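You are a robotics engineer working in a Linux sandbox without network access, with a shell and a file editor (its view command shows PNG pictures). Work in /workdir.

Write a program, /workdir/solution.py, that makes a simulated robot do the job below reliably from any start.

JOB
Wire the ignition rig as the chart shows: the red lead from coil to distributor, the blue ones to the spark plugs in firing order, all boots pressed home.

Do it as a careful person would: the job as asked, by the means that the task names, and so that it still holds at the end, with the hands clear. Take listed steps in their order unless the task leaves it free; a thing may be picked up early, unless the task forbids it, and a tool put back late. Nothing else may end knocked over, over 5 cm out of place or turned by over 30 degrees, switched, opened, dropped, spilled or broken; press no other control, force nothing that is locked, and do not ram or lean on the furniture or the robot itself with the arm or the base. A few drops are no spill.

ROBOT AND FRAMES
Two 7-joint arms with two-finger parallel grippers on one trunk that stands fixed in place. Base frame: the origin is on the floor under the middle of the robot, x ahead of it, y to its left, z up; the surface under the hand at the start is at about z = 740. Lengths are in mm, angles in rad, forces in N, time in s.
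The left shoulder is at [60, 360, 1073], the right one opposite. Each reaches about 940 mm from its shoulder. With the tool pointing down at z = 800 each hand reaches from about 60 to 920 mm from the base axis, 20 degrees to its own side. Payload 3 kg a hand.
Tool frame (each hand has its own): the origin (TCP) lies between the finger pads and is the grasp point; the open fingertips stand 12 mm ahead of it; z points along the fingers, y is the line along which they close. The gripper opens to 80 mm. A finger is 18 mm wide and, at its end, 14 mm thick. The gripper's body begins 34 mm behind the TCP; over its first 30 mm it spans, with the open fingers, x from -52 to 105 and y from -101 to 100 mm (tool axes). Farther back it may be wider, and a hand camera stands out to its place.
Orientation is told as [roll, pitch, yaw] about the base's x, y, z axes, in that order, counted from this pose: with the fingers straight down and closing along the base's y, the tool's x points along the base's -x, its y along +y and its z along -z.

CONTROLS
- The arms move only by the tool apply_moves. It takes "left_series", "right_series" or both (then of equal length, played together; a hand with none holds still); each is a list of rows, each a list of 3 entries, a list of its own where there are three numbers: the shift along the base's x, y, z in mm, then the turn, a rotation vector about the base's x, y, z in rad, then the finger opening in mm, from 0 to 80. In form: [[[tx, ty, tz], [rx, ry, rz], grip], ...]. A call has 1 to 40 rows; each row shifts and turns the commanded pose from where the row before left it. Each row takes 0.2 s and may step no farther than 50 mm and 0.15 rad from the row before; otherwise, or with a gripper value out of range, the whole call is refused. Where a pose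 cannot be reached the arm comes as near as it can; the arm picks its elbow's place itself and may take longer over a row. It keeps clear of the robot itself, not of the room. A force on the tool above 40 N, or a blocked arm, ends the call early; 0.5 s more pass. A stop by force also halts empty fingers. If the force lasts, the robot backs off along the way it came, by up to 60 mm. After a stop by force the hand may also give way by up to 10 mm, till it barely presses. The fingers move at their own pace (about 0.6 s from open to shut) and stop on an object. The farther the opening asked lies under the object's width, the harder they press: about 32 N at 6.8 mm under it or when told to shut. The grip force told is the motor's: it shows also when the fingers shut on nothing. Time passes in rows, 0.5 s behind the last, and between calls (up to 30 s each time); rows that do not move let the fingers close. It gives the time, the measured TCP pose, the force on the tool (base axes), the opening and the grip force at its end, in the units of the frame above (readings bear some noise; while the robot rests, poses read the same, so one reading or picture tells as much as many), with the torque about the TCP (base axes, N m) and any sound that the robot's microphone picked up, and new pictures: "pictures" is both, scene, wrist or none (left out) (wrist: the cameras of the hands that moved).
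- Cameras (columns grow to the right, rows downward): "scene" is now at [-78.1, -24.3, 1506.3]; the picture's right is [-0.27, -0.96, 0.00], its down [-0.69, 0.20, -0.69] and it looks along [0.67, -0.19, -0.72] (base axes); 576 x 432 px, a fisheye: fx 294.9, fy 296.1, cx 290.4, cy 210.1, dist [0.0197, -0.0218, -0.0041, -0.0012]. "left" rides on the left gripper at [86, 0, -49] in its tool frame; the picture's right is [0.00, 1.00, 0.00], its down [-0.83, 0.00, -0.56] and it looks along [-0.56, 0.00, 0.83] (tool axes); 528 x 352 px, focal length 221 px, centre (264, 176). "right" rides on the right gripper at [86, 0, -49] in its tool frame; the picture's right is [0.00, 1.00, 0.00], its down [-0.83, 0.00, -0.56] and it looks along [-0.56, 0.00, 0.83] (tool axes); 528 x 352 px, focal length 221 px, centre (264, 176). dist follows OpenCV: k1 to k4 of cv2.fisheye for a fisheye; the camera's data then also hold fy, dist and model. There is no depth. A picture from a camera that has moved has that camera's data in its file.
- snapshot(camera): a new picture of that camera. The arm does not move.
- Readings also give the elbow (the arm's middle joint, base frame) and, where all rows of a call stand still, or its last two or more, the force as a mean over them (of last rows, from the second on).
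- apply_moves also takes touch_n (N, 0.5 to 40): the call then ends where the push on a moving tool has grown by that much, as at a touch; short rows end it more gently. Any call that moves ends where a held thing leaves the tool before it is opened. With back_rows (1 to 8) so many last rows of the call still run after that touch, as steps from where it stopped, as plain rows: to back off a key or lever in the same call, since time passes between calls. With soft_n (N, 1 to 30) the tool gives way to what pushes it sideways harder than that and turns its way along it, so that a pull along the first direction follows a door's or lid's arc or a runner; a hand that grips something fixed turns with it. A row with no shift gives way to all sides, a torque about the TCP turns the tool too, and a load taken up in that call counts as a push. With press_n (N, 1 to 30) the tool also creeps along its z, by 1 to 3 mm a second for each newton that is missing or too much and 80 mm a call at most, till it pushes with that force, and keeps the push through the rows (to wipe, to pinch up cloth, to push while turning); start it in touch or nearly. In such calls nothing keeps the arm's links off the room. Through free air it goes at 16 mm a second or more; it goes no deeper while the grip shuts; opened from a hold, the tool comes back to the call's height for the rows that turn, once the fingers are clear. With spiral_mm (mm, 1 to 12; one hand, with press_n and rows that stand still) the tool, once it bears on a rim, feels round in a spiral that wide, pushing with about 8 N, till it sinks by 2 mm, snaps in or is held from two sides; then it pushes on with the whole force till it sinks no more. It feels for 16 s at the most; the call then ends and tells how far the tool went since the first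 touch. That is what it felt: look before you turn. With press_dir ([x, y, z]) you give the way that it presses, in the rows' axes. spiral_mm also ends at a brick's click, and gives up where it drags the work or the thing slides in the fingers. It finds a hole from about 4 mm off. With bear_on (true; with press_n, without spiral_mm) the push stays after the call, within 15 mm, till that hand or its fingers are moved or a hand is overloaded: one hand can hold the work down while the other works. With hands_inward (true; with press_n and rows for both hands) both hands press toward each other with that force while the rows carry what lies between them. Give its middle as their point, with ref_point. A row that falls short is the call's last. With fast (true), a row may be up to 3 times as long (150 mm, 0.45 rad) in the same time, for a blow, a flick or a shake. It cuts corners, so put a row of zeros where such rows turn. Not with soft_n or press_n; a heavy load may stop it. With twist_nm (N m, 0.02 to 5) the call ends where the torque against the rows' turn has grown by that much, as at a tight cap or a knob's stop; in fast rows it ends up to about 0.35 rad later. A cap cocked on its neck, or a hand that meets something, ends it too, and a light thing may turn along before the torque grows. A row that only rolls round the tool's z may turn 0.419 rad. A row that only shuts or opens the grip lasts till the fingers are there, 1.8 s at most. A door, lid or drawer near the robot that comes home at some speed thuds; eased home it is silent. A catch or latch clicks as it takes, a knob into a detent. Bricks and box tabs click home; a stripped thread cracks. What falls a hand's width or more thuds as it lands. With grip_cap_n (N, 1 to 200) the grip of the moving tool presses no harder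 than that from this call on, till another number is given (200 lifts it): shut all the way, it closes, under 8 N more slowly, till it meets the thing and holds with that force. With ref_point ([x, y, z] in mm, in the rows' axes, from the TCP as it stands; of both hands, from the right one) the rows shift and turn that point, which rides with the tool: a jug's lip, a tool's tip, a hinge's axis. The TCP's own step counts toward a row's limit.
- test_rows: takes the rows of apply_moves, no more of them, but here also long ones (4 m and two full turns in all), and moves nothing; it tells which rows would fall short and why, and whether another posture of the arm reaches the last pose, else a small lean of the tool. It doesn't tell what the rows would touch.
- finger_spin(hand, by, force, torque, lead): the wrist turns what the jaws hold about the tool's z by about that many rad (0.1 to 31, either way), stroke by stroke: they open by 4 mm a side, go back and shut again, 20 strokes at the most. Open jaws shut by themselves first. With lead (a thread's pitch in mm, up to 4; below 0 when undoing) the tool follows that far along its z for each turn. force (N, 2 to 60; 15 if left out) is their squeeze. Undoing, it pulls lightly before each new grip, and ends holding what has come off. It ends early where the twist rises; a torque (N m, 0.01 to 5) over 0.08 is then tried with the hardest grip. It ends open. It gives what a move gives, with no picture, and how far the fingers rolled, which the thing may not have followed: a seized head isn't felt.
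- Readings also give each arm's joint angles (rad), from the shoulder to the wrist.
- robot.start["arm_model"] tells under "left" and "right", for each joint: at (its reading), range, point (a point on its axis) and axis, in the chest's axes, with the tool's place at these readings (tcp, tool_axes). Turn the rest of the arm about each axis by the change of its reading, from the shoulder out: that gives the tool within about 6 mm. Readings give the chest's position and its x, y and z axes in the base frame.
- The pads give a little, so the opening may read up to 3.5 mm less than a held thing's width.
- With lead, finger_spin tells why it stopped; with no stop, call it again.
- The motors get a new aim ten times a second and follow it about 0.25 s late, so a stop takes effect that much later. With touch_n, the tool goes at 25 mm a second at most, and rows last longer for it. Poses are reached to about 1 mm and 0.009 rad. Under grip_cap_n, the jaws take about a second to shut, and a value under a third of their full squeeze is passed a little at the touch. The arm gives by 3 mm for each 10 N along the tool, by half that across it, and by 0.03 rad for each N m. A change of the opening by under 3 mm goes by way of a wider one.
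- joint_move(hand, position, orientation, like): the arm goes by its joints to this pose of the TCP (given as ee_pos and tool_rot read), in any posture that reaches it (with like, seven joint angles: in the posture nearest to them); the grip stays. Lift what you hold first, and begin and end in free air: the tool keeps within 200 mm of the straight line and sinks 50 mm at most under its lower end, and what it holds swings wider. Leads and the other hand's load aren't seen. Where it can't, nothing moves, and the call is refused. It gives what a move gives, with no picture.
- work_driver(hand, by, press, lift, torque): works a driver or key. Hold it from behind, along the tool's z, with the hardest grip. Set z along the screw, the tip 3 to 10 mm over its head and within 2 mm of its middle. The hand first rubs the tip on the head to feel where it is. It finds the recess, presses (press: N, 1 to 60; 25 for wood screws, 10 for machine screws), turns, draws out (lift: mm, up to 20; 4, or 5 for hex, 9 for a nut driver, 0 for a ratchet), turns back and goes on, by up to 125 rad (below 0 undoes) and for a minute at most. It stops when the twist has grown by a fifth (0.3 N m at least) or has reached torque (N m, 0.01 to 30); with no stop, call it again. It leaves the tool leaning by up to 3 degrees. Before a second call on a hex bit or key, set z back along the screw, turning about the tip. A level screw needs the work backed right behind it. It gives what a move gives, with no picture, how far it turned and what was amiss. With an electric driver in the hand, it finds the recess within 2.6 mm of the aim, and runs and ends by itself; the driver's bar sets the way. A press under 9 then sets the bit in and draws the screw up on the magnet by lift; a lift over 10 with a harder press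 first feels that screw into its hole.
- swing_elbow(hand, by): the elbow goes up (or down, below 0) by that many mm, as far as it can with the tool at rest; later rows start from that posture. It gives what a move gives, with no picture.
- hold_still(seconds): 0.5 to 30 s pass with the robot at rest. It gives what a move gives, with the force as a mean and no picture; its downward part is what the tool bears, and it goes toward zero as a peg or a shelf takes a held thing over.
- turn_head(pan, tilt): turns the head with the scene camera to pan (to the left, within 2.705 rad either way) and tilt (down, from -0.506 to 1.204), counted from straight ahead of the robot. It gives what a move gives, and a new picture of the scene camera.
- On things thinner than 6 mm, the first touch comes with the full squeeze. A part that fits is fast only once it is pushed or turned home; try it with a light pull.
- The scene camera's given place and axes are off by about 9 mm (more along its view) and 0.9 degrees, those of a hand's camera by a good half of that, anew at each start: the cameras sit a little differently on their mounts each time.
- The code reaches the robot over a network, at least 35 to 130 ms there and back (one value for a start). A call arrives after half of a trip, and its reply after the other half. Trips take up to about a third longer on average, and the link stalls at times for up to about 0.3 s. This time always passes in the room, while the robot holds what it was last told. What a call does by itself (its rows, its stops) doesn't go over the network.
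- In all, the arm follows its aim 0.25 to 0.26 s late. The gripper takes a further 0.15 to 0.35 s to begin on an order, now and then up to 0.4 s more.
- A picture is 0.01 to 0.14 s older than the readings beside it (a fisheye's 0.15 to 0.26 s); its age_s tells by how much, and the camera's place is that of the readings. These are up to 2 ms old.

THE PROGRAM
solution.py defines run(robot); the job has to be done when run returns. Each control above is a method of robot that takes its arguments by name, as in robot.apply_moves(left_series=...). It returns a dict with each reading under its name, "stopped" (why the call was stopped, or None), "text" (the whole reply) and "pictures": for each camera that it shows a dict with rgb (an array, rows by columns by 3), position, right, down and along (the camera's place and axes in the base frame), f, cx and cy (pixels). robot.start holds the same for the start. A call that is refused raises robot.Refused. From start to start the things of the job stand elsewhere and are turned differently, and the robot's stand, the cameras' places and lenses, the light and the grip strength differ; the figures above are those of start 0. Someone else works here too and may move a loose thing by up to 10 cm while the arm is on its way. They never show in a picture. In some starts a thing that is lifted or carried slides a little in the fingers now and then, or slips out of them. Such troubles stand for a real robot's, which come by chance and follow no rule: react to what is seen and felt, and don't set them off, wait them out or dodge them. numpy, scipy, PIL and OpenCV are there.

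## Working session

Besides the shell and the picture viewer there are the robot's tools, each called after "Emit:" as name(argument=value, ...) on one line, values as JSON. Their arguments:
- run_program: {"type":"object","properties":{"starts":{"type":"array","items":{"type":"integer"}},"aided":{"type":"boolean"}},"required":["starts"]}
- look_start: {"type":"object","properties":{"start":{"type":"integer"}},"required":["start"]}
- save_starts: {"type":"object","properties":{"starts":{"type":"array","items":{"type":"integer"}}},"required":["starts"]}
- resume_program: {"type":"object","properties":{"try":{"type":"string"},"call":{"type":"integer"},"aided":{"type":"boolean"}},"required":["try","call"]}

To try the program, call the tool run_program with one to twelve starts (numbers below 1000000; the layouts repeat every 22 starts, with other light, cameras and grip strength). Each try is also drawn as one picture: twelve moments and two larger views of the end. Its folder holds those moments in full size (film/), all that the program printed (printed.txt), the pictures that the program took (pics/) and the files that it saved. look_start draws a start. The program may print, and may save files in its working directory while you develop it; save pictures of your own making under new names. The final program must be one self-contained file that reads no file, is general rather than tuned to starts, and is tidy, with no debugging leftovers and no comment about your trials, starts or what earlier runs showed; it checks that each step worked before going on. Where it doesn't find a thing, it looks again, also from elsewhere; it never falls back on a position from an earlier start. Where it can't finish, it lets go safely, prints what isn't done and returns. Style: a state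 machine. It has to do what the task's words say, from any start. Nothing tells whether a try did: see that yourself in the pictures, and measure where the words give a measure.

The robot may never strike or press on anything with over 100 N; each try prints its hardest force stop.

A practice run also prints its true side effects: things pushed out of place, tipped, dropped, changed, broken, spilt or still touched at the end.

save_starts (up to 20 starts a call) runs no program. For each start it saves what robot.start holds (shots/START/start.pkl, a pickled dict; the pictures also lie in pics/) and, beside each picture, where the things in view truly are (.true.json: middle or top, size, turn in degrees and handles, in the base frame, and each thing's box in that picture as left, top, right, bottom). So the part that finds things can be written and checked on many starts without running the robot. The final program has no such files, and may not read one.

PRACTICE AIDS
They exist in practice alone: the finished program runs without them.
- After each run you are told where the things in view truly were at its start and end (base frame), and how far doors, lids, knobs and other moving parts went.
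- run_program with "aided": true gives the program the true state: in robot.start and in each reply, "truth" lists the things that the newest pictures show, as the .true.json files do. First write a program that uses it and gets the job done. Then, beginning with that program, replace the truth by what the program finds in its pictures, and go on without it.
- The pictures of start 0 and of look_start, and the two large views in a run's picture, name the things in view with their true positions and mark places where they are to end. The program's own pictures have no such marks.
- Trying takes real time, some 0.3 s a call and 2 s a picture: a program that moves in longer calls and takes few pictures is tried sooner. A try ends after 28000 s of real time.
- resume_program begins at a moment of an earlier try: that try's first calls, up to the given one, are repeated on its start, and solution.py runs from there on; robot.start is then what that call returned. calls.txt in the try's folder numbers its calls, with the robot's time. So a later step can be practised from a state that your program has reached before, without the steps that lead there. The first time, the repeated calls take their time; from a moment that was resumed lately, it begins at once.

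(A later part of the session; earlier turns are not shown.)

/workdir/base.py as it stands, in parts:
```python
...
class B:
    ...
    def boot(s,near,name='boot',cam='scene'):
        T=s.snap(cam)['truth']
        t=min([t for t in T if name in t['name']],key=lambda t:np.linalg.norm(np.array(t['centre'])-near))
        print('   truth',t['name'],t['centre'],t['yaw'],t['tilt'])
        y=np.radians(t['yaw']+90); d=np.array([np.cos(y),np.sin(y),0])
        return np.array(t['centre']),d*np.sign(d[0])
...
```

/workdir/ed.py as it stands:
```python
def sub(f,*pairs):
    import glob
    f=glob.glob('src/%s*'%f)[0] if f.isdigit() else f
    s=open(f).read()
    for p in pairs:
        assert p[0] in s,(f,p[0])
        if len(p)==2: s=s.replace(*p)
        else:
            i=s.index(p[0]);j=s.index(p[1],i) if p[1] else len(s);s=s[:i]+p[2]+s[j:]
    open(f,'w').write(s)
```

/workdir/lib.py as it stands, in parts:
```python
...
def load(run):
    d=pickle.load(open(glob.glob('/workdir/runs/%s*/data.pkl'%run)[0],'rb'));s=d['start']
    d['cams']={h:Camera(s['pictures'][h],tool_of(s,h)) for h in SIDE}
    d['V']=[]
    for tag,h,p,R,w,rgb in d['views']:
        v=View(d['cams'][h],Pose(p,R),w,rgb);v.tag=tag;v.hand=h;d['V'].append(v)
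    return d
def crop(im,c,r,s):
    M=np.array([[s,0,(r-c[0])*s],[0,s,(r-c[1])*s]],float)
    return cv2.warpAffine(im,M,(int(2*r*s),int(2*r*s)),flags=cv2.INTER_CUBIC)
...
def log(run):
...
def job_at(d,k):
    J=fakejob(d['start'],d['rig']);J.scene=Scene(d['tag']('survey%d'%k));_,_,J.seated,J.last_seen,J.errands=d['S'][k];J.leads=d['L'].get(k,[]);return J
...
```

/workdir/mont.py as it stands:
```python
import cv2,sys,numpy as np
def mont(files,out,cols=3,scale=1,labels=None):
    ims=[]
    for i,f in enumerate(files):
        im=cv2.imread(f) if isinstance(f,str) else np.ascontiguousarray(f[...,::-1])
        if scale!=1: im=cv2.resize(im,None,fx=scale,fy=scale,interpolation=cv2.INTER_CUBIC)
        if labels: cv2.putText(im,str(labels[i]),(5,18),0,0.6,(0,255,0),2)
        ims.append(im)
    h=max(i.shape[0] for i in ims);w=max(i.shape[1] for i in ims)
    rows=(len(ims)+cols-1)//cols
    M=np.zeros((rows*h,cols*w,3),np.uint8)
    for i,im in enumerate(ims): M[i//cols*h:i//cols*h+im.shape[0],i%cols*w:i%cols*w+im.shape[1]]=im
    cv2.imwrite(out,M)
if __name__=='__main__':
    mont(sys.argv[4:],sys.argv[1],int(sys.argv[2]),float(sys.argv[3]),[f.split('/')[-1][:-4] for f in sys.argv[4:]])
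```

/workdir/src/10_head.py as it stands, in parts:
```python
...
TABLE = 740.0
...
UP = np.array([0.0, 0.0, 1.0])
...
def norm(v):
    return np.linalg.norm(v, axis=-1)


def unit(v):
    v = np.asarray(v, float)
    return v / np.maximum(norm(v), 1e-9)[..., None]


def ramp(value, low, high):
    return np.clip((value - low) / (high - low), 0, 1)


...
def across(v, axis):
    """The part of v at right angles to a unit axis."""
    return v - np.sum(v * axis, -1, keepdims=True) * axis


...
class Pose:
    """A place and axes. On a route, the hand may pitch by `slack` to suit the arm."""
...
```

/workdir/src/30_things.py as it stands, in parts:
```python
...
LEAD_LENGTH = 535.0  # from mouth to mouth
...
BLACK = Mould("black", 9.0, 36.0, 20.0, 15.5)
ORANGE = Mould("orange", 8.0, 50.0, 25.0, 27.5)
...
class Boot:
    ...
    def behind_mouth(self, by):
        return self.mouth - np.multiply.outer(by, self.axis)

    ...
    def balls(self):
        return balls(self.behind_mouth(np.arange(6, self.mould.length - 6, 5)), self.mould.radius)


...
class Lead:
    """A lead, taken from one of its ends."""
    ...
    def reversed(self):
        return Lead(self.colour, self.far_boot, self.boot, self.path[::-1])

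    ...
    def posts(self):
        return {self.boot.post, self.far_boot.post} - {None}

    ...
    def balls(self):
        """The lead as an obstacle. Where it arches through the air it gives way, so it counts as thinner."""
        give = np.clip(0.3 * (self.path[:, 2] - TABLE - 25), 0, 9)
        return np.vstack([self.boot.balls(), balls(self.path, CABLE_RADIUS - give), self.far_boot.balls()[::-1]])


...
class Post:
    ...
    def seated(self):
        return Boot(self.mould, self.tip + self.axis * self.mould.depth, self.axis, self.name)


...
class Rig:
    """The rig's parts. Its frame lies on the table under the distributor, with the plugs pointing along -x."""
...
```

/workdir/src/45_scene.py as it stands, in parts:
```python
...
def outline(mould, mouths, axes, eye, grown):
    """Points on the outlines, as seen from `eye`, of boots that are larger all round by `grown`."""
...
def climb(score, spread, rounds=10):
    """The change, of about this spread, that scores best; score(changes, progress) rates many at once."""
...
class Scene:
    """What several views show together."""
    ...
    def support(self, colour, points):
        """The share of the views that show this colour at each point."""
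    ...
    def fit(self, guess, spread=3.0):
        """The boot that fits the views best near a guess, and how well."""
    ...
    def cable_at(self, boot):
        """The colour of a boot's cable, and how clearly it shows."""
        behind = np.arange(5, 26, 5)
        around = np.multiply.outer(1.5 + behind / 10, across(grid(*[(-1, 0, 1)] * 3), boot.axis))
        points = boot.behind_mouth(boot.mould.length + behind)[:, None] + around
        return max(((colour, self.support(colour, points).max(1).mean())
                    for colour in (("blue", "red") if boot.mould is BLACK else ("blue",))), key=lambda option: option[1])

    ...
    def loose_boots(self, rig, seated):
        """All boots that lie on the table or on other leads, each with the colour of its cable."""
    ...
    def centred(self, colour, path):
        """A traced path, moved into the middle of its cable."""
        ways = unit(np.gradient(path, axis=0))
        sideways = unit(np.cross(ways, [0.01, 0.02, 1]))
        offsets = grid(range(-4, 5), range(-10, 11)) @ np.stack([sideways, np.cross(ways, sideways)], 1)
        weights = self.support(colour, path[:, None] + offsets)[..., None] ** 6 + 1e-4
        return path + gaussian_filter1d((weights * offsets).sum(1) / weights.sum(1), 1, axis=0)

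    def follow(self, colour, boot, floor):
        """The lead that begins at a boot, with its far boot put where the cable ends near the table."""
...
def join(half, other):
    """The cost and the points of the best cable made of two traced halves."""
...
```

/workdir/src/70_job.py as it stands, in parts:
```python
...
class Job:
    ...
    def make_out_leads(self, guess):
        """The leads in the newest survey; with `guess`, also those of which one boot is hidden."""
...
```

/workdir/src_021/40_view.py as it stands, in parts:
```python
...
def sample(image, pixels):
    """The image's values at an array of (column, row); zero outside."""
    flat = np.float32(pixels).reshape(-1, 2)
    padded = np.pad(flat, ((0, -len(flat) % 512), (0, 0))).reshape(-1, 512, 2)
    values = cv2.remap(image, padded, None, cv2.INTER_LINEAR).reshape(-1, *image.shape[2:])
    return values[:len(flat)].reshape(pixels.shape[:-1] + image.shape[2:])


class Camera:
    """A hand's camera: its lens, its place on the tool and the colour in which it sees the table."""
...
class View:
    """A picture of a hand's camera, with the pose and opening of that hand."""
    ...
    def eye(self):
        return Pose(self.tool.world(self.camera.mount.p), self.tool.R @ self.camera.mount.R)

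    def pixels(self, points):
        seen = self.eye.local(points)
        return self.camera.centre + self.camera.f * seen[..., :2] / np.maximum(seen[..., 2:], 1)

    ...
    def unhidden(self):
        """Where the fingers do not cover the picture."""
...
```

View /workdir/v/a.png

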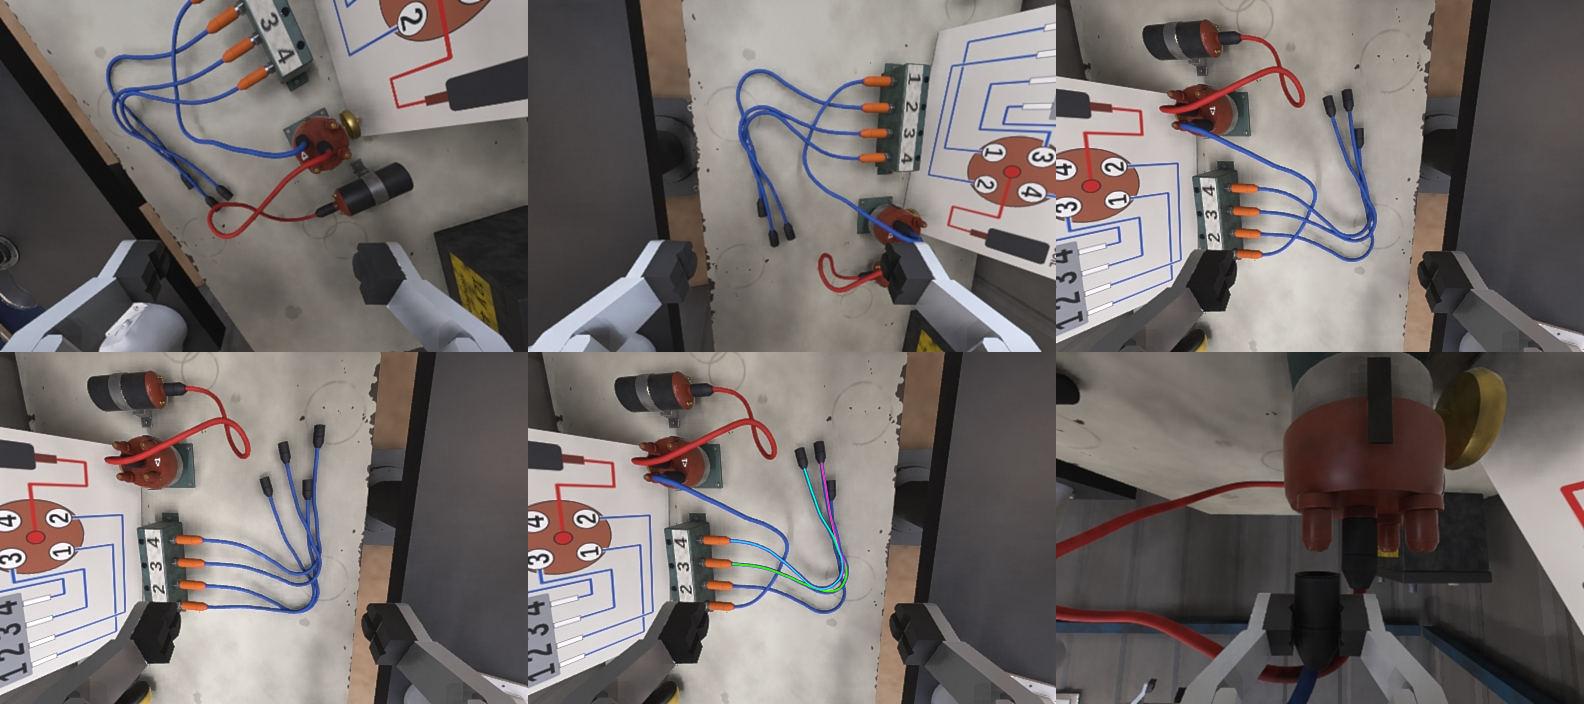

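```bash
cd /workdir && cp -r src src_022 && cat > e1.py <<'E'
from ed import sub
sub('45',
('''    outward = np.cross(sideways, axes) * -np.sign(np.sum(axes * (mouths - eye), -1, keepdims=True))
''','''    hither = np.cross(sideways, axes) * -1
    from_behind = np.sign(np.sum(axes * (mouths - eye), -1, keepdims=True))
'''.replace('np.cross(sideways, axes) * -1','np.cross(axes, sideways)')),
('''    rim = np.cos(angle) * sideways + np.sin(angle) * outward
''','''    rim, neck = (np.cos(angle) * sideways + np.sin(angle) * way for way in (from_behind * hither, hither))
'''),
('- 4.9 * rim[:, 1:-1]]','+ (4.2 - 0.7 * from_behind) * neck[:, 1:-1]]'),
('    def support(','    def fit(','''    def support(self, colour, points):
        """The share of the views that show this colour at each point, of those in which nothing covers it."""
        sums = sum(sample(view.maps[colour], view.pixels(points)) for view in self.views)
        return sums[..., 0] / np.maximum(sums[..., 1], min(len(self.views), 2))

    def contrast(self, mould, mouths, axes, blurred=0.0):
        """How sharply the views show the outlines of these boots, from 0 to 1."""
        total, count = 0, 1e-6
        for view in self.views:
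            scale = max(view.scale(mouths[0]), 0.1)
            inner, outer = (sample(view.maps[mould.colour], view.pixels(
                outline(mould, mouths, axes, view.eye.p, way * max(1.5 / scale, 4 * blurred)))) for way in (-1, 1))
            seen = scale * np.minimum(inner[..., 1], outer[..., 1]).mean(0)
            total, count = total + (inner - outer)[..., 0] @ seen, count + seen.sum()
        return total / count

'''),
('    def follow(','    def trace(','''    def follow(self, colour, boot, floor, known):
        """The lead that begins at a boot and is none of the known ones, with its far boot put where the cable ends."""
        mould = ORANGE if colour == "blue" and boot.mould is BLACK else BLACK
        taken = cKDTree(np.vstack([boot.mouth] + [lead.balls()[:, :3] for lead in known]))
        paths, costs = self.trace(colour, boot, LEAD_LENGTH - mould.length, floor, taken)
        axes = unit(paths[:, -1] - paths[:, -4])
        beyond = paths[:, -1:] + np.array([[14], [22], [30]]) * axes[:, None]
        costs = (costs + np.maximum(paths[:, -1, 2] - TABLE - 70, 0) + 8 * (taken.query(beyond)[0] < 8).mean(1)
                 + 6 * (self.support(colour, beyond) - self.support(mould.colour, beyond)).mean(1))
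        path, axis = paths[costs.argmin()], axes[costs.argmin()]
        lead = Lead(colour, boot, Boot(mould, path[-1] + mould.length * axis, axis, seen=False), self.centred(colour, path))
        return lead.reversed() if mould is ORANGE else lead

'''),
('def trace(self, colour, boot, length, floor):','def trace(self, colour, boot, length, floor, taken=None):'),
('''            points, ways, costs = points.reshape(-1, 3)''','''            if taken:
                costs = costs + 0.3 * (taken.query(points, distance_upper_bound=7)[0] < 7)
            points, ways, costs = points.reshape(-1, 3)'''),
)
sub('40',
('"""How much each pixel looks like each of the job\'s colours, from 0 to 1."""','"""For each of the job\'s colours, two values a pixel: how much it shows, and how far it is not covered."""'),
('''        return {"blue": ramp(cool, 0.17, 0.6),''','\n\ndef spot_tower_tips','''        shown = {"blue": ramp(cool, 0.17, 0.6),
                 "red": ramp(warm + 3 * np.minimum(cool, 0), 0.2, 0.8),
                 "orange": ramp(warm, 0.25, 0.45) * ramp(-cool - 0.45 * warm, 0.0, 0.14),
                 "brown": ramp(warm, 0.3, 0.5) * ramp(-cool, 0.5, 0.4),
                 "black": ramp(light / around + warm - cool, 0.58, 0.28) * neutral}
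        covers = {"blue": ["orange"], "red": ["blue"], "orange": ["blue"], "brown": [], "black": ["orange", "blue", "red"]}
        maps = {}
        for colour, values in shown.items():
            cover = cv2.dilate(np.max([0 * values] + [shown[other] for other in covers[colour]], 0), None)
            maps[colour] = np.dstack([values, np.maximum(values, 1 - 0.8 * cover)]) * self.unhidden[..., None]
        return maps
'''))
sub('70',
('self.seated, self.leads = set(), []','self.seated, self.leads = set(), []\n        self.free_ends = {}  # for each post with a half-wired lead, where the other boot was last seen'),
('''        for lead in self.leads:
            if boot.post and lead.boot.post == boot.post:
                return min(norm(far_boot.middle - lead.far_boot.middle) / 5, 8)
''','''        if boot.post in self.free_ends:
            slid = (far_boot.middle - self.free_ends[boot.post]) @ self.rig.frame.R
            return 20 * np.tanh((norm(np.minimum(slid, 2.5 * slid)) / 120) ** 2) - 15  # a lead springs one way only
'''),
('scene.follow(colour, boot, rig.floor)','scene.follow(colour, boot, rig.floor, sure)'),
('''        self.leads = leads
''','''        self.leads = leads
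        self.free_ends = {lead.boot.post: lead.far_boot.middle for lead in leads if len(lead.posts) == 1 and lead.far_boot.seen}
'''),
('''        self.misses.pop()
''','''        self.misses.pop()
        self.free_ends.pop(lead.far_boot.post, None)
'''))
E
python3 e1.py; cat >> lib.py <<'E'
def truth(d,k):
    """true boots (colour, rel centre, id of lead) in survey k"""
    out=[]
    for v in d['tag']('survey%d'%k):
        for t in v.T or []:
            if 'boot' in t['name'] and all(norm(np.array(t['centre'])-o[1])>6 for o in out): out.append((t['name'].split()[0],np.array(t['centre']),t))
    return out
def line(L,C):
    return ' | '.join(l.colour[0]+' '+'-'.join(b.post or '?'*(not b.seen)+'%d,%d,%d@%.0f'%(*(b.middle-C).round(),np.degrees(np.arctan2(b.axis[1],b.axis[0]))) for b in (l.boot,l.far_boot)) for l in L if len(l.posts)<2)
def resurvey(d,k,run=None):
    J=job_at(d,k);V=J.scene.views;n0=(6 if J.seated.issuperset(Rig.PLUGS) else 9)+2*('centre' in J.seated)
    J.leads=d['L'].get(k-1,[]);J.free_ends={l.boot.post:l.far_boot.middle for l in J.leads if len(l.posts)==1 and l.far_boot.seen}
    for n in (n0,n0+6):
        J.scene=Scene(V[:n]);L=J.make_out_leads(n>n0)
        if len(L)==5: break
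    J.leads=L;return J,n>n0
E
cat > t7.py <<'E'
from lib import *
for s,ks in ((21,[12]),(7,[11]),(10,[12]),(14,[12,16]),(8,[10,14]),(0,[16,18,23]),(9,[12,15]),(1,[14,15]),(16,[10])):
    d=log('022_start%d'%s)
    for k in ks:
        t=time.time();J,g=resurvey(d,k);T=truth(d,k)
        err=max(min(norm(b.middle-t[1]) for t in T if t[0]==b.mould.colour) for l in J.leads for b in (l.boot,l.far_boot) if not b.post)
        print(s,k,'guess'*g,len(J.leads),'err %.0f t %.0f'%(err,time.time()-t),line(J.leads,d['C']))
print(T[0][2])
E
python3 t7.py
```

```text
21 12  5 err 1 t 5 b plug 4--268,-44,9@-87 | b plug 2--261,45,9@-88 | b plug 3--209,10,9@-73 | b plug 1--55,253,13@1
7 11  5 err 1 t 7 b plug 2--266,48,9@-88 | b plug 4--276,-48,9@-90 | b plug 3--245,5,9@-83 | b plug 1--53,279,13@14
10 12  5 err 2 t 5 b plug 2--262,41,9@-86 | b plug 3--196,2,9@-67 | b plug 4--272,-46,9@-88 | b plug 1--55,265,14@13
14 12 guess 5 err 4 t 11 b plug 4--273,-50,8@-90 | b plug 2--265,46,8@-88 | b -15,449,10@-2--10,518,9@-2 | b plug 3-?-53,192,12@21
14 16  5 err 48 t 6 b plug 2--264,45,8@-87 | b plug 3--273,-4,18@-94 | b plug 1--75,190,8@-18 | b plug 4--268,94,8@89
8 10  5 err 3 t 5 b plug 2--262,46,9@-86 | b plug 4--267,-48,9@-87 | b -9,566,11@-2-1,544,9@10 | b plug 3--56,162,10@7
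8 14  5 err 2 t 5 b plug 3--245,-5,17@-81 | b plug 4--266,-52,9@-89 | b plug 2--258,47,9@-83 | b -64,283,41@-20--228,190,10@-73
0 16  5 err 2 t 7 b plug 3--253,-3,17@-83 | b plug 2--262,44,10@-89 | b plug 4--274,-47,9@-92 | b 1,457,9@2-0,531,9@3
0 18  5 err 2 t 7 b plug 3--253,-3,16@-83 | b plug 4--274,-46,9@-92 | b plug 2--262,44,10@-91 | b -62,634,8@59--7,538,9@0
0 23  5 err 4 t 7 b plug 2--261,44,9@-88 | b plug 4--274,-47,9@-92 | b plug 3--250,-2,17@-82 | b plug 1--56,275,9@3
9 12  5 err 51 t 6 b plug 2--208,88,10@-62 | b plug 3--262,46,9@-85 | b plug 1--265,98,9@-88 | b plug 4--266,2,16@-88
9 15  5 err 3 t 4 b plug 2--254,48,9@-82 | b plug 4--228,-30,11@-71
1 14  5 err 2 t 5 b plug 3--201,-12,9@-71 | b plug 2--252,45,9@-91 | b plug 4--233,-21,11@-79
1 15 guess 5 err 169 t 9 b plug 2--255,44,9@-84 | b plug 4-?-89,187,35@12
16 10  5 err 3 t 5 b plug 4--262,-51,9@-87 | b plug 3--192,4,9@-66 | b plug 2--257,45,9@-85 | b -66,278,39@-8--64,280,13@13
{'name': 'black tower boot', 'centre': [414.0, -106.0, 749.0], 'size': [19.0, 18.0, 36.0], 'yaw': -155.0, 'tilt': 90, 'foot_top_z': [740.0, 758.0]}
```

```bash
cd /workdir && cat > t5.py <<'E'
from lib import *
ims=[]
for s,k,p in ((14,16,(-268,94,8)),(9,12,(-265,98,9))):
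    d=log('022_start%d'%s);P=d['C']+p;J=job_at(d,k);S=Scene(J.scene.views[:8])
    for b,c in S.loose_boots(J.rig,[J.rig.posts[n].seated() for n in J.seated])+[(Boot(BLACK,d['C']+(-270,-66,9),np.array([0,-1.,0])),0)]:
        b,q=S.fit(b);print((b.middle-d['C']).round(),'q %.2f'%q,S.cable_at(b),S.support('black',b.balls()[:,:3]).mean(),S.support('blue',b.behind_mouth(36+np.arange(3,26,3))))
    V=[v for v in d['tag']('survey%d'%k) if sample(v.unhidden,v.pixels(P[None]))[0]>.9]
    V=sorted(V,key=lambda v:-v.scale(P))[:4]
    for v in V:
        c=v.pixels(P);ims.append(np.vstack([np.uint8(np.clip(crop(v.rgb,c,30,4)*1.5,0,255))[30:-30],np.uint8(np.clip(crop(v.maps['black'][...,0],c,30,4),0,1)*255)[30:-30,:,None].repeat(3,2)]))
mont(ims,'v/a.png',4)
E
python3 t5.py
```

```text
[-273.   -4.   18.] q 0.61 ('blue', np.float32(0.9385284)) 0.9920192 [0.84 0.88 0.88 0.85 0.81 0.76 0.7  0.64]
[-264.   45.    8.] q 0.74 ('blue', np.float32(0.9064418)) 0.9909719 [0.85 0.91 0.92 0.92 0.91 0.91 0.88 0.86]
[-75. 190.   8.] q 0.66 ('blue', np.float32(0.79943144)) 0.83258784 [0.77 0.82 0.82 0.81 0.79 0.79 0.76 0.76]
[-269.  126.    8.] q 0.26 ('blue', np.float32(0.6070268)) 0.5665046 [0.56 0.54 0.54 0.53 0.49 0.46 0.39 0.33]
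[-268.   94.    8.] q 0.26 ('blue', np.float32(0.8861531)) 0.33505613 [0.9  0.93 0.91 0.82 0.62 0.45 0.41 0.4 ]
[-273.  -51.    8.] q 0.76 ('blue', np.float32(0.17467688)) 0.9903327 [0.54 0.46 0.32 0.15 0.08 0.01 0.   0.  ]
[-266.    2.   16.] q 0.70 ('blue', np.float32(0.953417)) 0.97317153 [0.83 0.94 0.93 0.93 0.93 0.91 0.88 0.84]
[-262.   46.    9.] q 0.70 ('blue', np.float32(0.889589)) 0.99574506 [0.75 0.86 0.91 0.91 0.91 0.9  0.88 0.86]
[-208.   88.   10.] q 0.80 ('blue', np.float32(0.7819543)) 1.0 [0.53 0.64 0.71 0.71 0.7  0.68 0.66 0.65]
[-265.   98.    9.] q 0.26 ('blue', np.float32(0.73354095)) 0.029275978 [0.59 0.6  0.59 0.6  0.58 0.59 0.57 0.55]
[-270.  -45.    9.] q 0.75 ('blue', np.float32(0.24500227)) 0.9755433 [0.62 0.55 0.43 0.26 0.15 0.09 0.01 0.  ]
```

View /workdir/v/a.png

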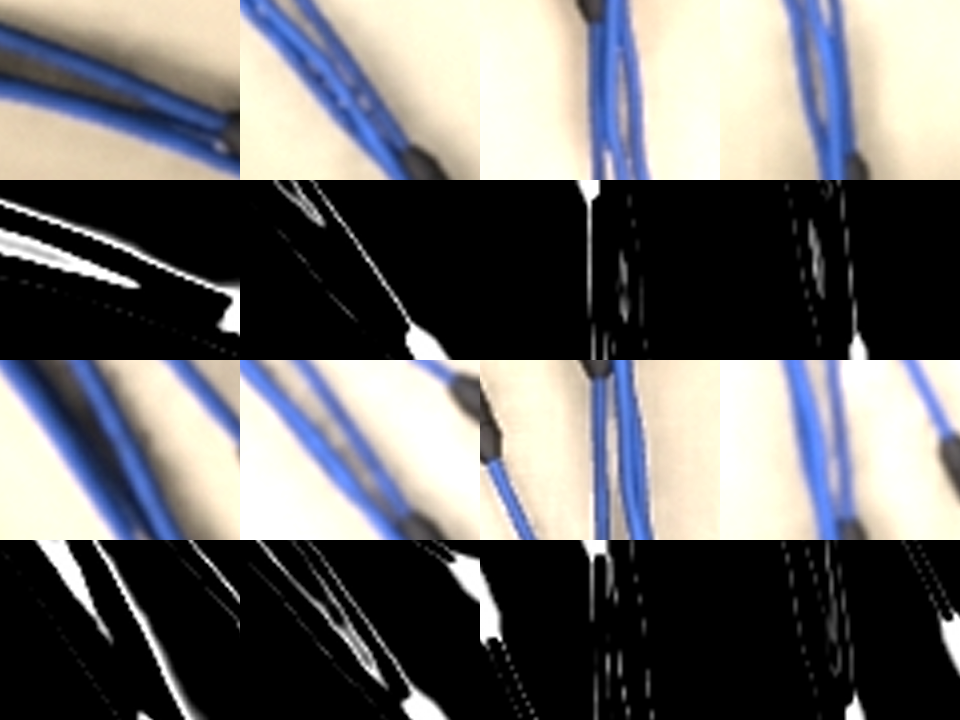

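```bash
cd /workdir && cat > e2.py <<'E'
from ed import sub
sub('40',('''"black": ramp(light / around + warm - cool, 0.58, 0.28) * neutral}''','''"black": np.minimum(dark, cv2.dilate(cv2.erode(dark, None), None, iterations=2))}'''),
('''        shown = {''','''        dark = ramp(light / around + warm - cool, 0.58, 0.28) * neutral
        shown = {'''))
sub('45',('if quality > 0.25 and clear > 0.3:','if quality > 0.3 and clear > np.interp(quality, (0.4, 0.65), (0.3, 0.1)):'))
E
python3 e2.py; cat > t8.py <<'E'
from lib import *
from multiprocessing import Pool
cv2.setNumThreads(1)
def one(f):
    d=log(f[5:]);out=[]
    for k in d['L']:
        n=len(d['tag']('survey%d'%k))
        if n<=11 and (k+len(f)+int(f[-1]))%int(sys.argv[2]) or k not in d['S']: continue
        J,g=resurvey(d,k);T=truth(d,k)
        E=[min(norm(b.middle-t[1]) for t in T if t[0]==b.mould.colour) for l in J.leads for b in (l.boot,l.far_boot) if not b.post]
        out.append((f[5:],k,g,len(J.leads),max(E,default=0),line(J.leads,d['C'])))
    return out
R=sum(Pool(2).map(one,sorted(glob.glob('runs/'+sys.argv[1])),1),[])
print(len(R),np.percentile([r[4] for r in R],[50,80,90]))
for r in R:
    if r[2] or r[3]<5 or r[4]>4: print(r[0],r[1],'guess'*r[2],r[3],'err %.0f'%r[4],r[5] if r[4]>4 or r[3]<5 else '')
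E
export OMP_NUM_THREADS=1; time python3 t8.py '022_start*' 5
```

```text
Still running in the background as job /tmp/bash_jobs.1000/630929d4600f (pid 6061).
```

```bash
cat /tmp/bash_jobs.1000/630929d4600f/std*; top -bn1 | head -12; free -m
```

```text
top - 21:49:09 up  6:26,  0 users,  load average: 4.69, 4.71, 3.82
Tasks: 83 total, 5 running, 78 sleep, 0 d-sleep, 0 stopped, 0 zombie
%Cpu(s):  0.2 us, 84.8 sy,  0.0 ni,  0.2 id, 11.2 wa,  0.0 hi,  2.0 si,  1.6 st 
MiB Mem :   3984.8 total,     83.8 free,   3901.0 used,     46.2 buff/cache     
MiB Swap:      0.0 total,      0.0 free,      0.0 used.     83.8 avail Mem 

  PID USER      PR  NI    VIRT    RES    SHR S  %CPU  %MEM     TIME+ COMMAND
   51 root      20   0       0      0      0 R  76.5   0.0  19:13.22 kswapd0
  438 root      20   0   21360  11328   1220 R  22.8   0.3   8:27.98 python3.13
 6079 agent     20   0 1707648   1.2g     28 R  19.8  31.3   3:32.26 python3.13
 6068 agent     20   0 2956032   2.5g    340 R  17.9  64.2   8:33.78 python3.13
 6249 agent     20   0    8484   3144    888 R   9.3   0.1   0:01.74 top
               total        used        free      shared  buff/cache   available
Mem:            3984        3897          87          13          42          87
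Swap:              0           0           0
```

```bash
cd /workdir; kill -- -$(cat /tmp/bash_jobs.1000/630929d4600f/pid); sleep 3; sed -i "s/^        out.append((f\[5:\],k,g/        for v in d['V']: v.__dict__.pop('maps',0);v.__dict__.pop('unhidden',0)\n&/" t8.py; export OMP_NUM_THREADS=1; time python3 t8.py '022_start*' 5
```

```text
94 [ 3.39  9.46 24.28]
022_start0 0  5 err 4 r -8,-277,9@-28-19,-217,9@-24 | b -110,-55,9@-28--115,-87,9@-16 | b -110,95,8@9--93,45,9@13 | b -49,398,8@20--21,337,9@19 | b -103,246,11@15--98,226,11@-17
022_start0 23  5 err 4 b plug 2--260,44,9@-82 | b plug 4--274,-47,9@-93 | b plug 3--250,-2,18@-82 | b plug 1--55,275,9@3
022_start1 15 guess 5 err 177 b plug 2--255,44,9@-85 | b plug 4-?-90,193,43@24
022_start1 16 guess 5 err 158 b plug 2--255,43,9@-86 | b plug 4-?-70,180,52@-1
022_start1 17 guess 5 err 2 
022_start1 18 guess 5 err 2 
022_start1 19 guess 5 err 162 b plug 2--254,44,9@-86 | b plug 4-?-71,190,49@15
022_start1 20 guess 5 err 233 b plug 2--254,44,9@-86 | b plug 4-?-127,255,43@71
022_start1 21 guess 5 err 229 b plug 2--254,43,9@-86 | b plug 4-?-132,252,33@70
022_start10 20 guess 5 err 10 b plug 2--47,123,59@-16 | b plug 3--38,265,13@15 | b plug 4-?-38,138,23@13
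022_start10 21 guess 5 err 10 b plug 2--26,117,46@-13 | b plug 4--38,255,11@10 | b plug 3-?-27,122,54@-8
022_start10 22 guess 5 err 9 b plug 3--26,117,45@-11 | b plug 4--39,256,10@8 | b plug 2-?-48,254,21@-42
022_start10 23 guess 5 err 12 b plug 2--233,24,9@-74 | b plug 3-?-27,126,32@-1 | b ?-49,272,57@-3--41,253,9@11
022_start10 24 guess 5 err 12 b plug 2--233,24,10@-75 | b plug 3-?-29,124,31@-4 | b ?-51,271,55@-6--41,253,9@11
022_start14 5  5 err 4 r -71,-316,12@-17--66,-219,8@5 | b -15,449,9@-3--10,518,8@-2 | b -118,194,8@-11--106,287,8@-1 | b -6,657,10@1-4,561,8@-11 | b -49,371,7@-7--56,330,8@3
022_start14 10  5 err 4 b plug 2--284,46,8@-93 | b -15,449,9@-2--10,518,9@-2 | b -6,657,11@1-3,560,8@-11 | b -49,371,7@-7--55,330,8@2
022_start14 12 guess 5 err 3 
022_start14 13 guess 5 err 13 b plug 3--273,-50,8@-89 | b plug 2--265,46,8@-89 | b -15,449,9@-3--10,518,9@-2 | b plug 4-?-58,193,25@29
022_start14 14 guess 5 err 4 
022_start18 6  5 err 4 b plug 2--276,47,9@-91 | b -6,658,12@1-4,584,9@-6 | b -34,337,8@-27--58,275,9@-28 | b -22,437,8@-12--4,555,10@5
022_start21 3  5 err 5 r -71,-323,12@-59--65,-311,9@17 | b -94,-9,8@18--70,-62,9@24 | b -84,384,8@-16--95,318,9@-15 | b -109,527,8@-2--104,443,9@-10 | b -7,657,12@0--23,530,9@-26
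022_start21 14  5 err 4 b plug 2--200,66,9@-70 | b plug 4--247,-46,9@-83 | b plug 3--260,53,13@-92 | b plug 1--38,257,9@-2
022_start21 15  5 err 4 b plug 2--199,66,9@-70 | b plug 3--247,51,13@-87 | b plug 4--244,-49,9@-93 | b plug 1--38,257,9@-2
022_start21 17 guess 5 err 10 b plug 4--236,-47,9@-84 | b plug 2--198,67,9@-70 | b plug 3-?-30,23,113@85
022_start7 15  5 err 4 b plug 4--115,9,10@-41 | b plug 2--190,51,9@-70 | b plug 3--270,75,10@-90 | b plug 1--37,284,10@7
022_start7 17 guess 5 err 20 b plug 2--187,51,9@-68 | b plug 3--208,39,9@-75 | b plug 4-?-32,12,107@-60
022_start7 18 guess 5 err 19 b plug 3--203,-26,9@-77 | b plug 2--225,-30,9@-81 | b plug 4-?-16,10,109@-9
022_start7 19 guess 5 err 29 b plug 3--229,-30,9@-83 | b plug 2--189,-19,9@-73 | b plug 4-?-39,6,103@-83
022_start7 20  5 err 42 b plug 2--165,-1,9@-64 | b plug 3--175,-26,9@-69 | b -46,295,8@-2--40,274,10@20
022_start7 21  5 err 42 b plug 2--165,0,9@-62 | b plug 3--174,-25,9@-70 | b -47,295,8@-2--41,274,9@19
022_start7 22 guess 5 err 25 b plug 2--162,1,9@-59 | b plug 3--170,-23,9@-65 | b plug 4-?-37,14,104@23
022_start7 23 guess 5 err 26 b plug 2--160,3,9@-62 | b plug 3--168,-22,9@-64 | b plug 4-?-37,11,104@-16
022_start7 24 guess 5 err 24 b plug 2--159,3,9@-59 | b plug 3--166,-21,9@-64 | b plug 4-?-37,14,105@-29
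022_start8 7  5 err 4 b -11,657,12@1--3,609,9@2 | b -10,567,11@-2-0,544,9@10 | b -9,478,8@-2--6,388,9@-11 | b -217,147,8@9--201,66,8@3
022_start9 6  5 err 4 b -133,213,8@21--115,172,9@26 | b -107,408,8@-1--95,313,9@-11 | b -20,426,10@-13--6,537,10@3 | b -16,603,12@-10--9,582,9@2
022_start9 11  5 err 5 b plug 3--265,1,16@-88 | b plug 4--271,-46,9@-87 | b plug 2--263,46,9@-87 | b -11,656,13@1--4,609,9@1
real	5m15.573s
user	9m30.258s
sys	0m3.543s
```

```bash
cd /workdir && cat > t9.py <<'E'
from lib import *
import re
cases=[]
for f in sorted(glob.glob('runs/022_start*')):
    txt=open(f+'/log.txt').read();d=log(f[5:])
    for m in list(re.finditer(r'E(\d+) .*? grip (\S+) back 0 .*?from (\[.*?\])',txt))[:13]:
        k=int(m[1]);G=d['tag']('grasp%d'%k)[:2];p=d['C']+eval(m[3])
        if len(G)<2 or (m[2]=='0.35' and k%3): continue
        b=min((b for l in d['L'][k-1] for b in (l.boot,l.far_boot)),key=lambda b:norm(b.middle-p))
        T=[t for t in G[1].T if b.mould.colour in t['name']]
        if not T: continue
        t=min(T,key=lambda t:norm(t['centre']-p))
        if norm(t['centre']-p)>15: continue
        V=[v for v in d['tag']('survey%d'%(k-1))[:11] if sample(v.unhidden,v.pixels(p[None]))[0]>0]
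        cases.append((f[9:]+'/%d'%k,m[2],(b.mould.colour,b.mouth,b.axis),t,[(v.camera.f,v.camera.centre,v.camera.mount.p,v.camera.mount.R,v.camera.white,v.tool.p,v.tool.R,v.width,cv2.imencode('.png',v.rgb)[1]) for v in V+G],p-d['C']))
pickle.dump(cases,open('fitcases.pkl','wb'));print(len(cases))
E
python3 t9.py; cat > t10.py <<'E'
from lib import *
def mk(c):
    V=[]
    for f,ce,mp,mR,w,p,R,wd,png in c[4]:
        C=Camera.__new__(Camera);C.f,C.centre,C.mount,C.white=f,ce,Pose(mp,mR),w;V.append(View(C,Pose(p,R),wd,cv2.imdecode(png,1)))
    return Boot({'black':BLACK,'orange':ORANGE}[c[2][0]],*c[2][1:]),V
def err(b,t):
    h=unit(b.axis*[1,1,0]);e=b.middle-t['centre'];return [e@h,e@np.cross(UP,h),e[2],np.degrees(np.arcsin(b.axis[2]))-(t['tilt']-90)]
CASES=pickle.load(open('fitcases.pkl','rb'))
if __name__=='__main__':
    R={}
    for c in CASES:
        b,V=mk(c);a,q=Scene(V[:-2]).fit(b);b,q2=Scene(V+V[-2:]).fit(a,2.0)
        R.setdefault((b.mould.colour,c[1],bool(c[5][1]>600)),[]).append(err(a,c[3])+err(b,c[3])+[q,Scene(V[-1:]).contrast(b.mould,b.mouth[None],b.axis[None])[0]])
    for k,v in sorted(R.items()): print(k,len(v),'\n  ',np.mean(v,0).round(2),'\n  ',np.std(v,0).round(1),np.min(v,0)[-2:])
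E
python3 t10.py
```

```text
92
('black', '-0.20', False) 2 
   [-0.17 -0.01 -0.34  1.76 -0.37 -0.25  0.4  -1.03  0.73  0.83] 
   [0.1 0.2 0.6 0.2 0.1 0.1 0.1 1.1 0.  0. ] [0.7  0.79]
('black', '0.05', False) 4 
   [ 0.5   0.21 -0.67 -0.6   0.12 -0.05  0.29 -1.87  0.83  0.82] 
   [0.7 0.2 0.7 4.  0.4 0.3 0.2 2.2 0.1 0. ] [0.66 0.78]
('black', '0.35', False) 4 
   [-0.14 -0.68 -0.21 -1.76  0.3  -0.27  0.22 -1.19  0.82  0.82] 
   [0.9 0.5 0.4 3.  0.2 0.2 0.2 2.1 0.1 0. ] [0.73 0.75]
('black', '0.72', False) 26 
   [ 0.17  0.49 -0.03 -1.34 -0.16  0.23 -0.35  0.12  0.79  0.82] 
   [0.7 0.5 1.2 3.7 0.5 0.4 0.8 1.7 0.1 0.1] [0.62 0.45]
('orange', '-0.20', False) 21 
   [-0.09 -0.32  0.23 -1.05  0.12 -0.04  0.42 -1.28  0.85  0.97] 
   [0.7 0.3 0.6 1.9 0.4 0.4 0.3 0.8 0.  0. ] [0.75 0.91]
('orange', '-0.20', True) 14 
   [ 0.   -0.76  3.17 -7.19  0.09 -0.01  0.66 -1.15  0.86  0.99] 
   [0.8 0.5 1.2 2.7 0.6 0.4 0.4 0.7 0.  0. ] [0.81 0.97]
('orange', '0.35', False) 20 
   [-0.46 -0.29  0.08 -0.16 -0.45  0.04 -0.03  0.5   0.85  0.91] 
   [1.  0.4 0.3 0.5 0.5 0.3 0.4 1.1 0.1 0.1] [0.7  0.77]
('orange', '0.72', False) 1 
   [ 1.23 -0.02  0.68 -1.5   0.5   0.36  0.08 -0.04  0.89  0.99] 
   [0. 0. 0. 0. 0. 0. 0. 0. 0. 0.] [0.89 0.99]
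```

```bash
cd /workdir && cat > t11.py <<'E'
from lib import *
from multiprocessing import Pool
cv2.setNumThreads(1)
OUT=np.arange(-4,14.1,0.5)
def profile(S,post):
    b=post.seated()
    # where the boot's colour ends, toward the post (mouth) and toward the cable (tail)
    c=S.contrast(b.mould,b.behind_mouth(OUT),np.tile(b.axis,(len(OUT),1)))
    def score(x,pr):
        ax=unit(b.axis+across(x[:,1:],b.axis));m=post.tip+ax*(b.mould.depth-x[:,:1])
        return S.contrast(b.mould,m,ax,1-pr)
    x,q=climb(score,[3,.05,.05,.05],8)
    return OUT[c.argmax()],c.max(),x[0],q
def one(f):
    d=log(f[5:]);out=[];ks=sorted(d['L'])
    for k in ks[-1::-4][:3]:
        J=job_at(d,k);T=truth(d,k);S=Scene(J.scene.views[:11])
        for n,post in J.rig.posts.items():
            b=post.seated();t=min(T,key=lambda t:norm(t[1]-b.middle))
            if n in J.seated and norm(t[1]-b.middle)>30: continue
            out.append((n,n in J.seated,(b.middle-t[1])@b.axis if norm(t[1]-b.middle)<22 else 99,*profile(S,post),f[9:],k))
        for v in d['V']: v.__dict__.pop('maps',0)
    return out
R=sum(Pool(2).map(one,sorted(glob.glob('runs/022_start*')),1),[]);pickle.dump(R,open('seat.pkl','wb'))
for n in sorted({r[0] for r in R}):
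    A=np.array([r[2:7] for r in R if r[0]==n and r[1]]);B=np.array([r[2:7] for r in R if r[0]==n and not r[1] and r[2]==99]).reshape(-1,5)
    print('%-10s %2d true %.1f..%.1f | 1D err %.1f sd %.1f max %.1f q>%.2f | fit err %.1f sd %.1f max %.1f q>%.2f | empty q<%.2f %.2f'%(n,len(A),A[:,0].min(),A[:,0].max(),*[v for i in (1,3) for e in [A[:,i]-A[:,0]] for v in (e.mean(),e.std(),e.max(),A[:,i+1].min())],B[:,2].max(initial=0),B[:,4].max(initial=0)))
for r in R:
    if 1.8<r[2]<99: print(r[0],r[1],np.round(r[2:7],1),r[7:])
E
export OMP_NUM_THREADS=1; time python3 t11.py
```

```text
centre     36 true -1.8..-0.7 | 1D err 3.1 sd 1.4 max 4.8 q>0.05 | fit err 1.4 sd 1.5 max 4.2 q>0.09 | empty q<0.00 0.00
coil       36 true -0.9..-0.2 | 1D err 2.3 sd 0.3 max 2.9 q>0.44 | fit err 2.1 sd 0.4 max 2.9 q>0.45 | empty q<0.00 0.00
far left    8 true -0.6..0.6 | 1D err 4.2 sd 2.2 max 7.6 q>0.23 | fit err 4.1 sd 1.8 max 7.5 q>0.25 | empty q<0.04 0.08
far right   4 true -1.6..-0.7 | 1D err 1.7 sd 0.6 max 2.2 q>0.29 | fit err 1.2 sd 0.7 max 2.1 q>0.32 | empty q<0.04 0.08
near left  14 true -1.4..1.2 | 1D err 3.3 sd 1.5 max 6.8 q>0.07 | fit err 3.3 sd 1.7 max 8.1 q>0.10 | empty q<0.01 0.09
near right  4 true -1.6..-0.7 | 1D err 0.3 sd 0.4 max 0.7 q>0.25 | fit err -0.1 sd 0.5 max 0.7 q>0.29 | empty q<0.02 0.07
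plug 1     21 true -1.7..0.0 | 1D err -0.0 sd 0.8 max 1.3 q>0.73 | fit err -0.4 sd 0.8 max 1.0 q>0.74 | empty q<0.03 0.02
plug 2     35 true -1.5..0.8 | 1D err 0.0 sd 0.6 max 1.5 q>0.64 | fit err -0.2 sd 0.6 max 1.5 q>0.66 | empty q<0.01 0.02
plug 3     29 true -1.3..1.7 | 1D err 0.2 sd 0.5 max 1.1 q>0.71 | fit err -0.0 sd 0.7 max 1.4 q>0.72 | empty q<0.01 0.11
plug 4     34 true -1.2..1.7 | 1D err 0.6 sd 0.6 max 1.7 q>0.63 | fit err 0.4 sd 0.6 max 1.4 q>0.64 | empty q<0.00 0.04
plug 3 False [11.5 12.   0.6 13.   0.7] ('start18', 15)
plug 3 False [7.5 9.  0.6 9.4 0.7] ('start18', 11)
real	0m27.756s
user	0m49.829s
sys	0m2.507s
```

```bash
cd /workdir && cat > e3.py <<'E'
from ed import sub
sub('t11.py',('def profile','def one','''def profile(S,post):
    b=post.seated();tot=np.zeros(len(OUT));cnt=1e-6;tot2=tot*0
    for v in S.views:
        to=unit(v.eye.p-b.mouth);h=across(to,b.axis);w=(norm(h)*v.scale(b.mouth))**2*(to@b.axis<0);h=unit(h)
        rim=b.mould.radius*unit(h+np.outer([-.5,0,.5],np.cross(h,b.axis)))
        i,o=(sample(v.maps['brown' if b.mould is BLACK else 'orange'],v.pixels(b.behind_mouth(OUT+s)[:,None]+rim)) for s in (2.5,-2.5))
        w*=sample(v.unhidden,v.pixels(b.mouth[None]))[0]
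        tot+=w*(i-o)[...,0].mean(1)*(1 if b.mould is ORANGE else -1);cnt+=w
    c=tot/cnt;w=np.maximum(c-.7*c.max(),1e-9)
    return OUT@w/w.sum(),c.max(),0,S.support(b.mould.colour,b.behind_mouth(np.array([22,27,32.]))).mean()
'''))
E
python3 e3.py; export OMP_NUM_THREADS=1; time python3 t11.py
```

```text
centre     36 true -1.8..-0.7 | 1D err 1.9 sd 0.5 max 3.0 q>0.53 | fit err 1.1 sd 0.3 max 1.8 q>0.09 | empty q<0.00 0.00
coil       36 true -0.9..-0.2 | 1D err 0.4 sd 0.4 max 1.1 q>0.55 | fit err 0.6 sd 0.2 max 0.9 q>0.63 | empty q<0.00 0.00
far left    8 true -0.6..0.6 | 1D err 2.3 sd 1.5 max 4.3 q>0.13 | fit err -0.1 sd 0.4 max 0.6 q>0.55 | empty q<0.09 0.11
far right   4 true -1.6..-0.7 | 1D err 2.2 sd 0.4 max 2.6 q>0.22 | fit err 1.0 sd 0.4 max 1.6 q>0.57 | empty q<0.15 0.12
near left  14 true -1.4..1.2 | 1D err 0.8 sd 0.7 max 1.7 q>0.43 | fit err 0.7 sd 0.6 max 1.4 q>0.26 | empty q<0.13 0.00
near right  4 true -1.6..-0.7 | 1D err -0.3 sd 1.0 max 0.9 q>0.16 | fit err 1.0 sd 0.4 max 1.6 q>0.43 | empty q<0.15 0.12
plug 1     21 true -1.7..0.0 | 1D err 0.7 sd 0.7 max 2.1 q>0.82 | fit err 0.8 sd 0.5 max 1.7 q>0.88 | empty q<0.00 0.00
plug 2     35 true -1.5..0.8 | 1D err 0.5 sd 0.5 max 1.6 q>0.83 | fit err 0.6 sd 0.5 max 1.5 q>0.83 | empty q<0.00 0.00
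plug 3     29 true -1.3..1.7 | 1D err 0.8 sd 0.5 max 2.1 q>0.78 | fit err 0.4 sd 0.6 max 1.3 q>0.85 | empty q<0.00 0.00
plug 4     34 true -1.2..1.7 | 1D err 0.6 sd 0.4 max 1.5 q>0.63 | fit err 0.5 sd 0.5 max 1.2 q>0.57 | empty q<0.00 0.00
plug 3 False [11.5 12.8  1.   0.   1. ] ('start18', 15)
plug 3 False [7.5 9.  1.  0.  1. ] ('start18', 11)
real	0m12.639s
user	0m20.892s
sys	0m2.158s
```

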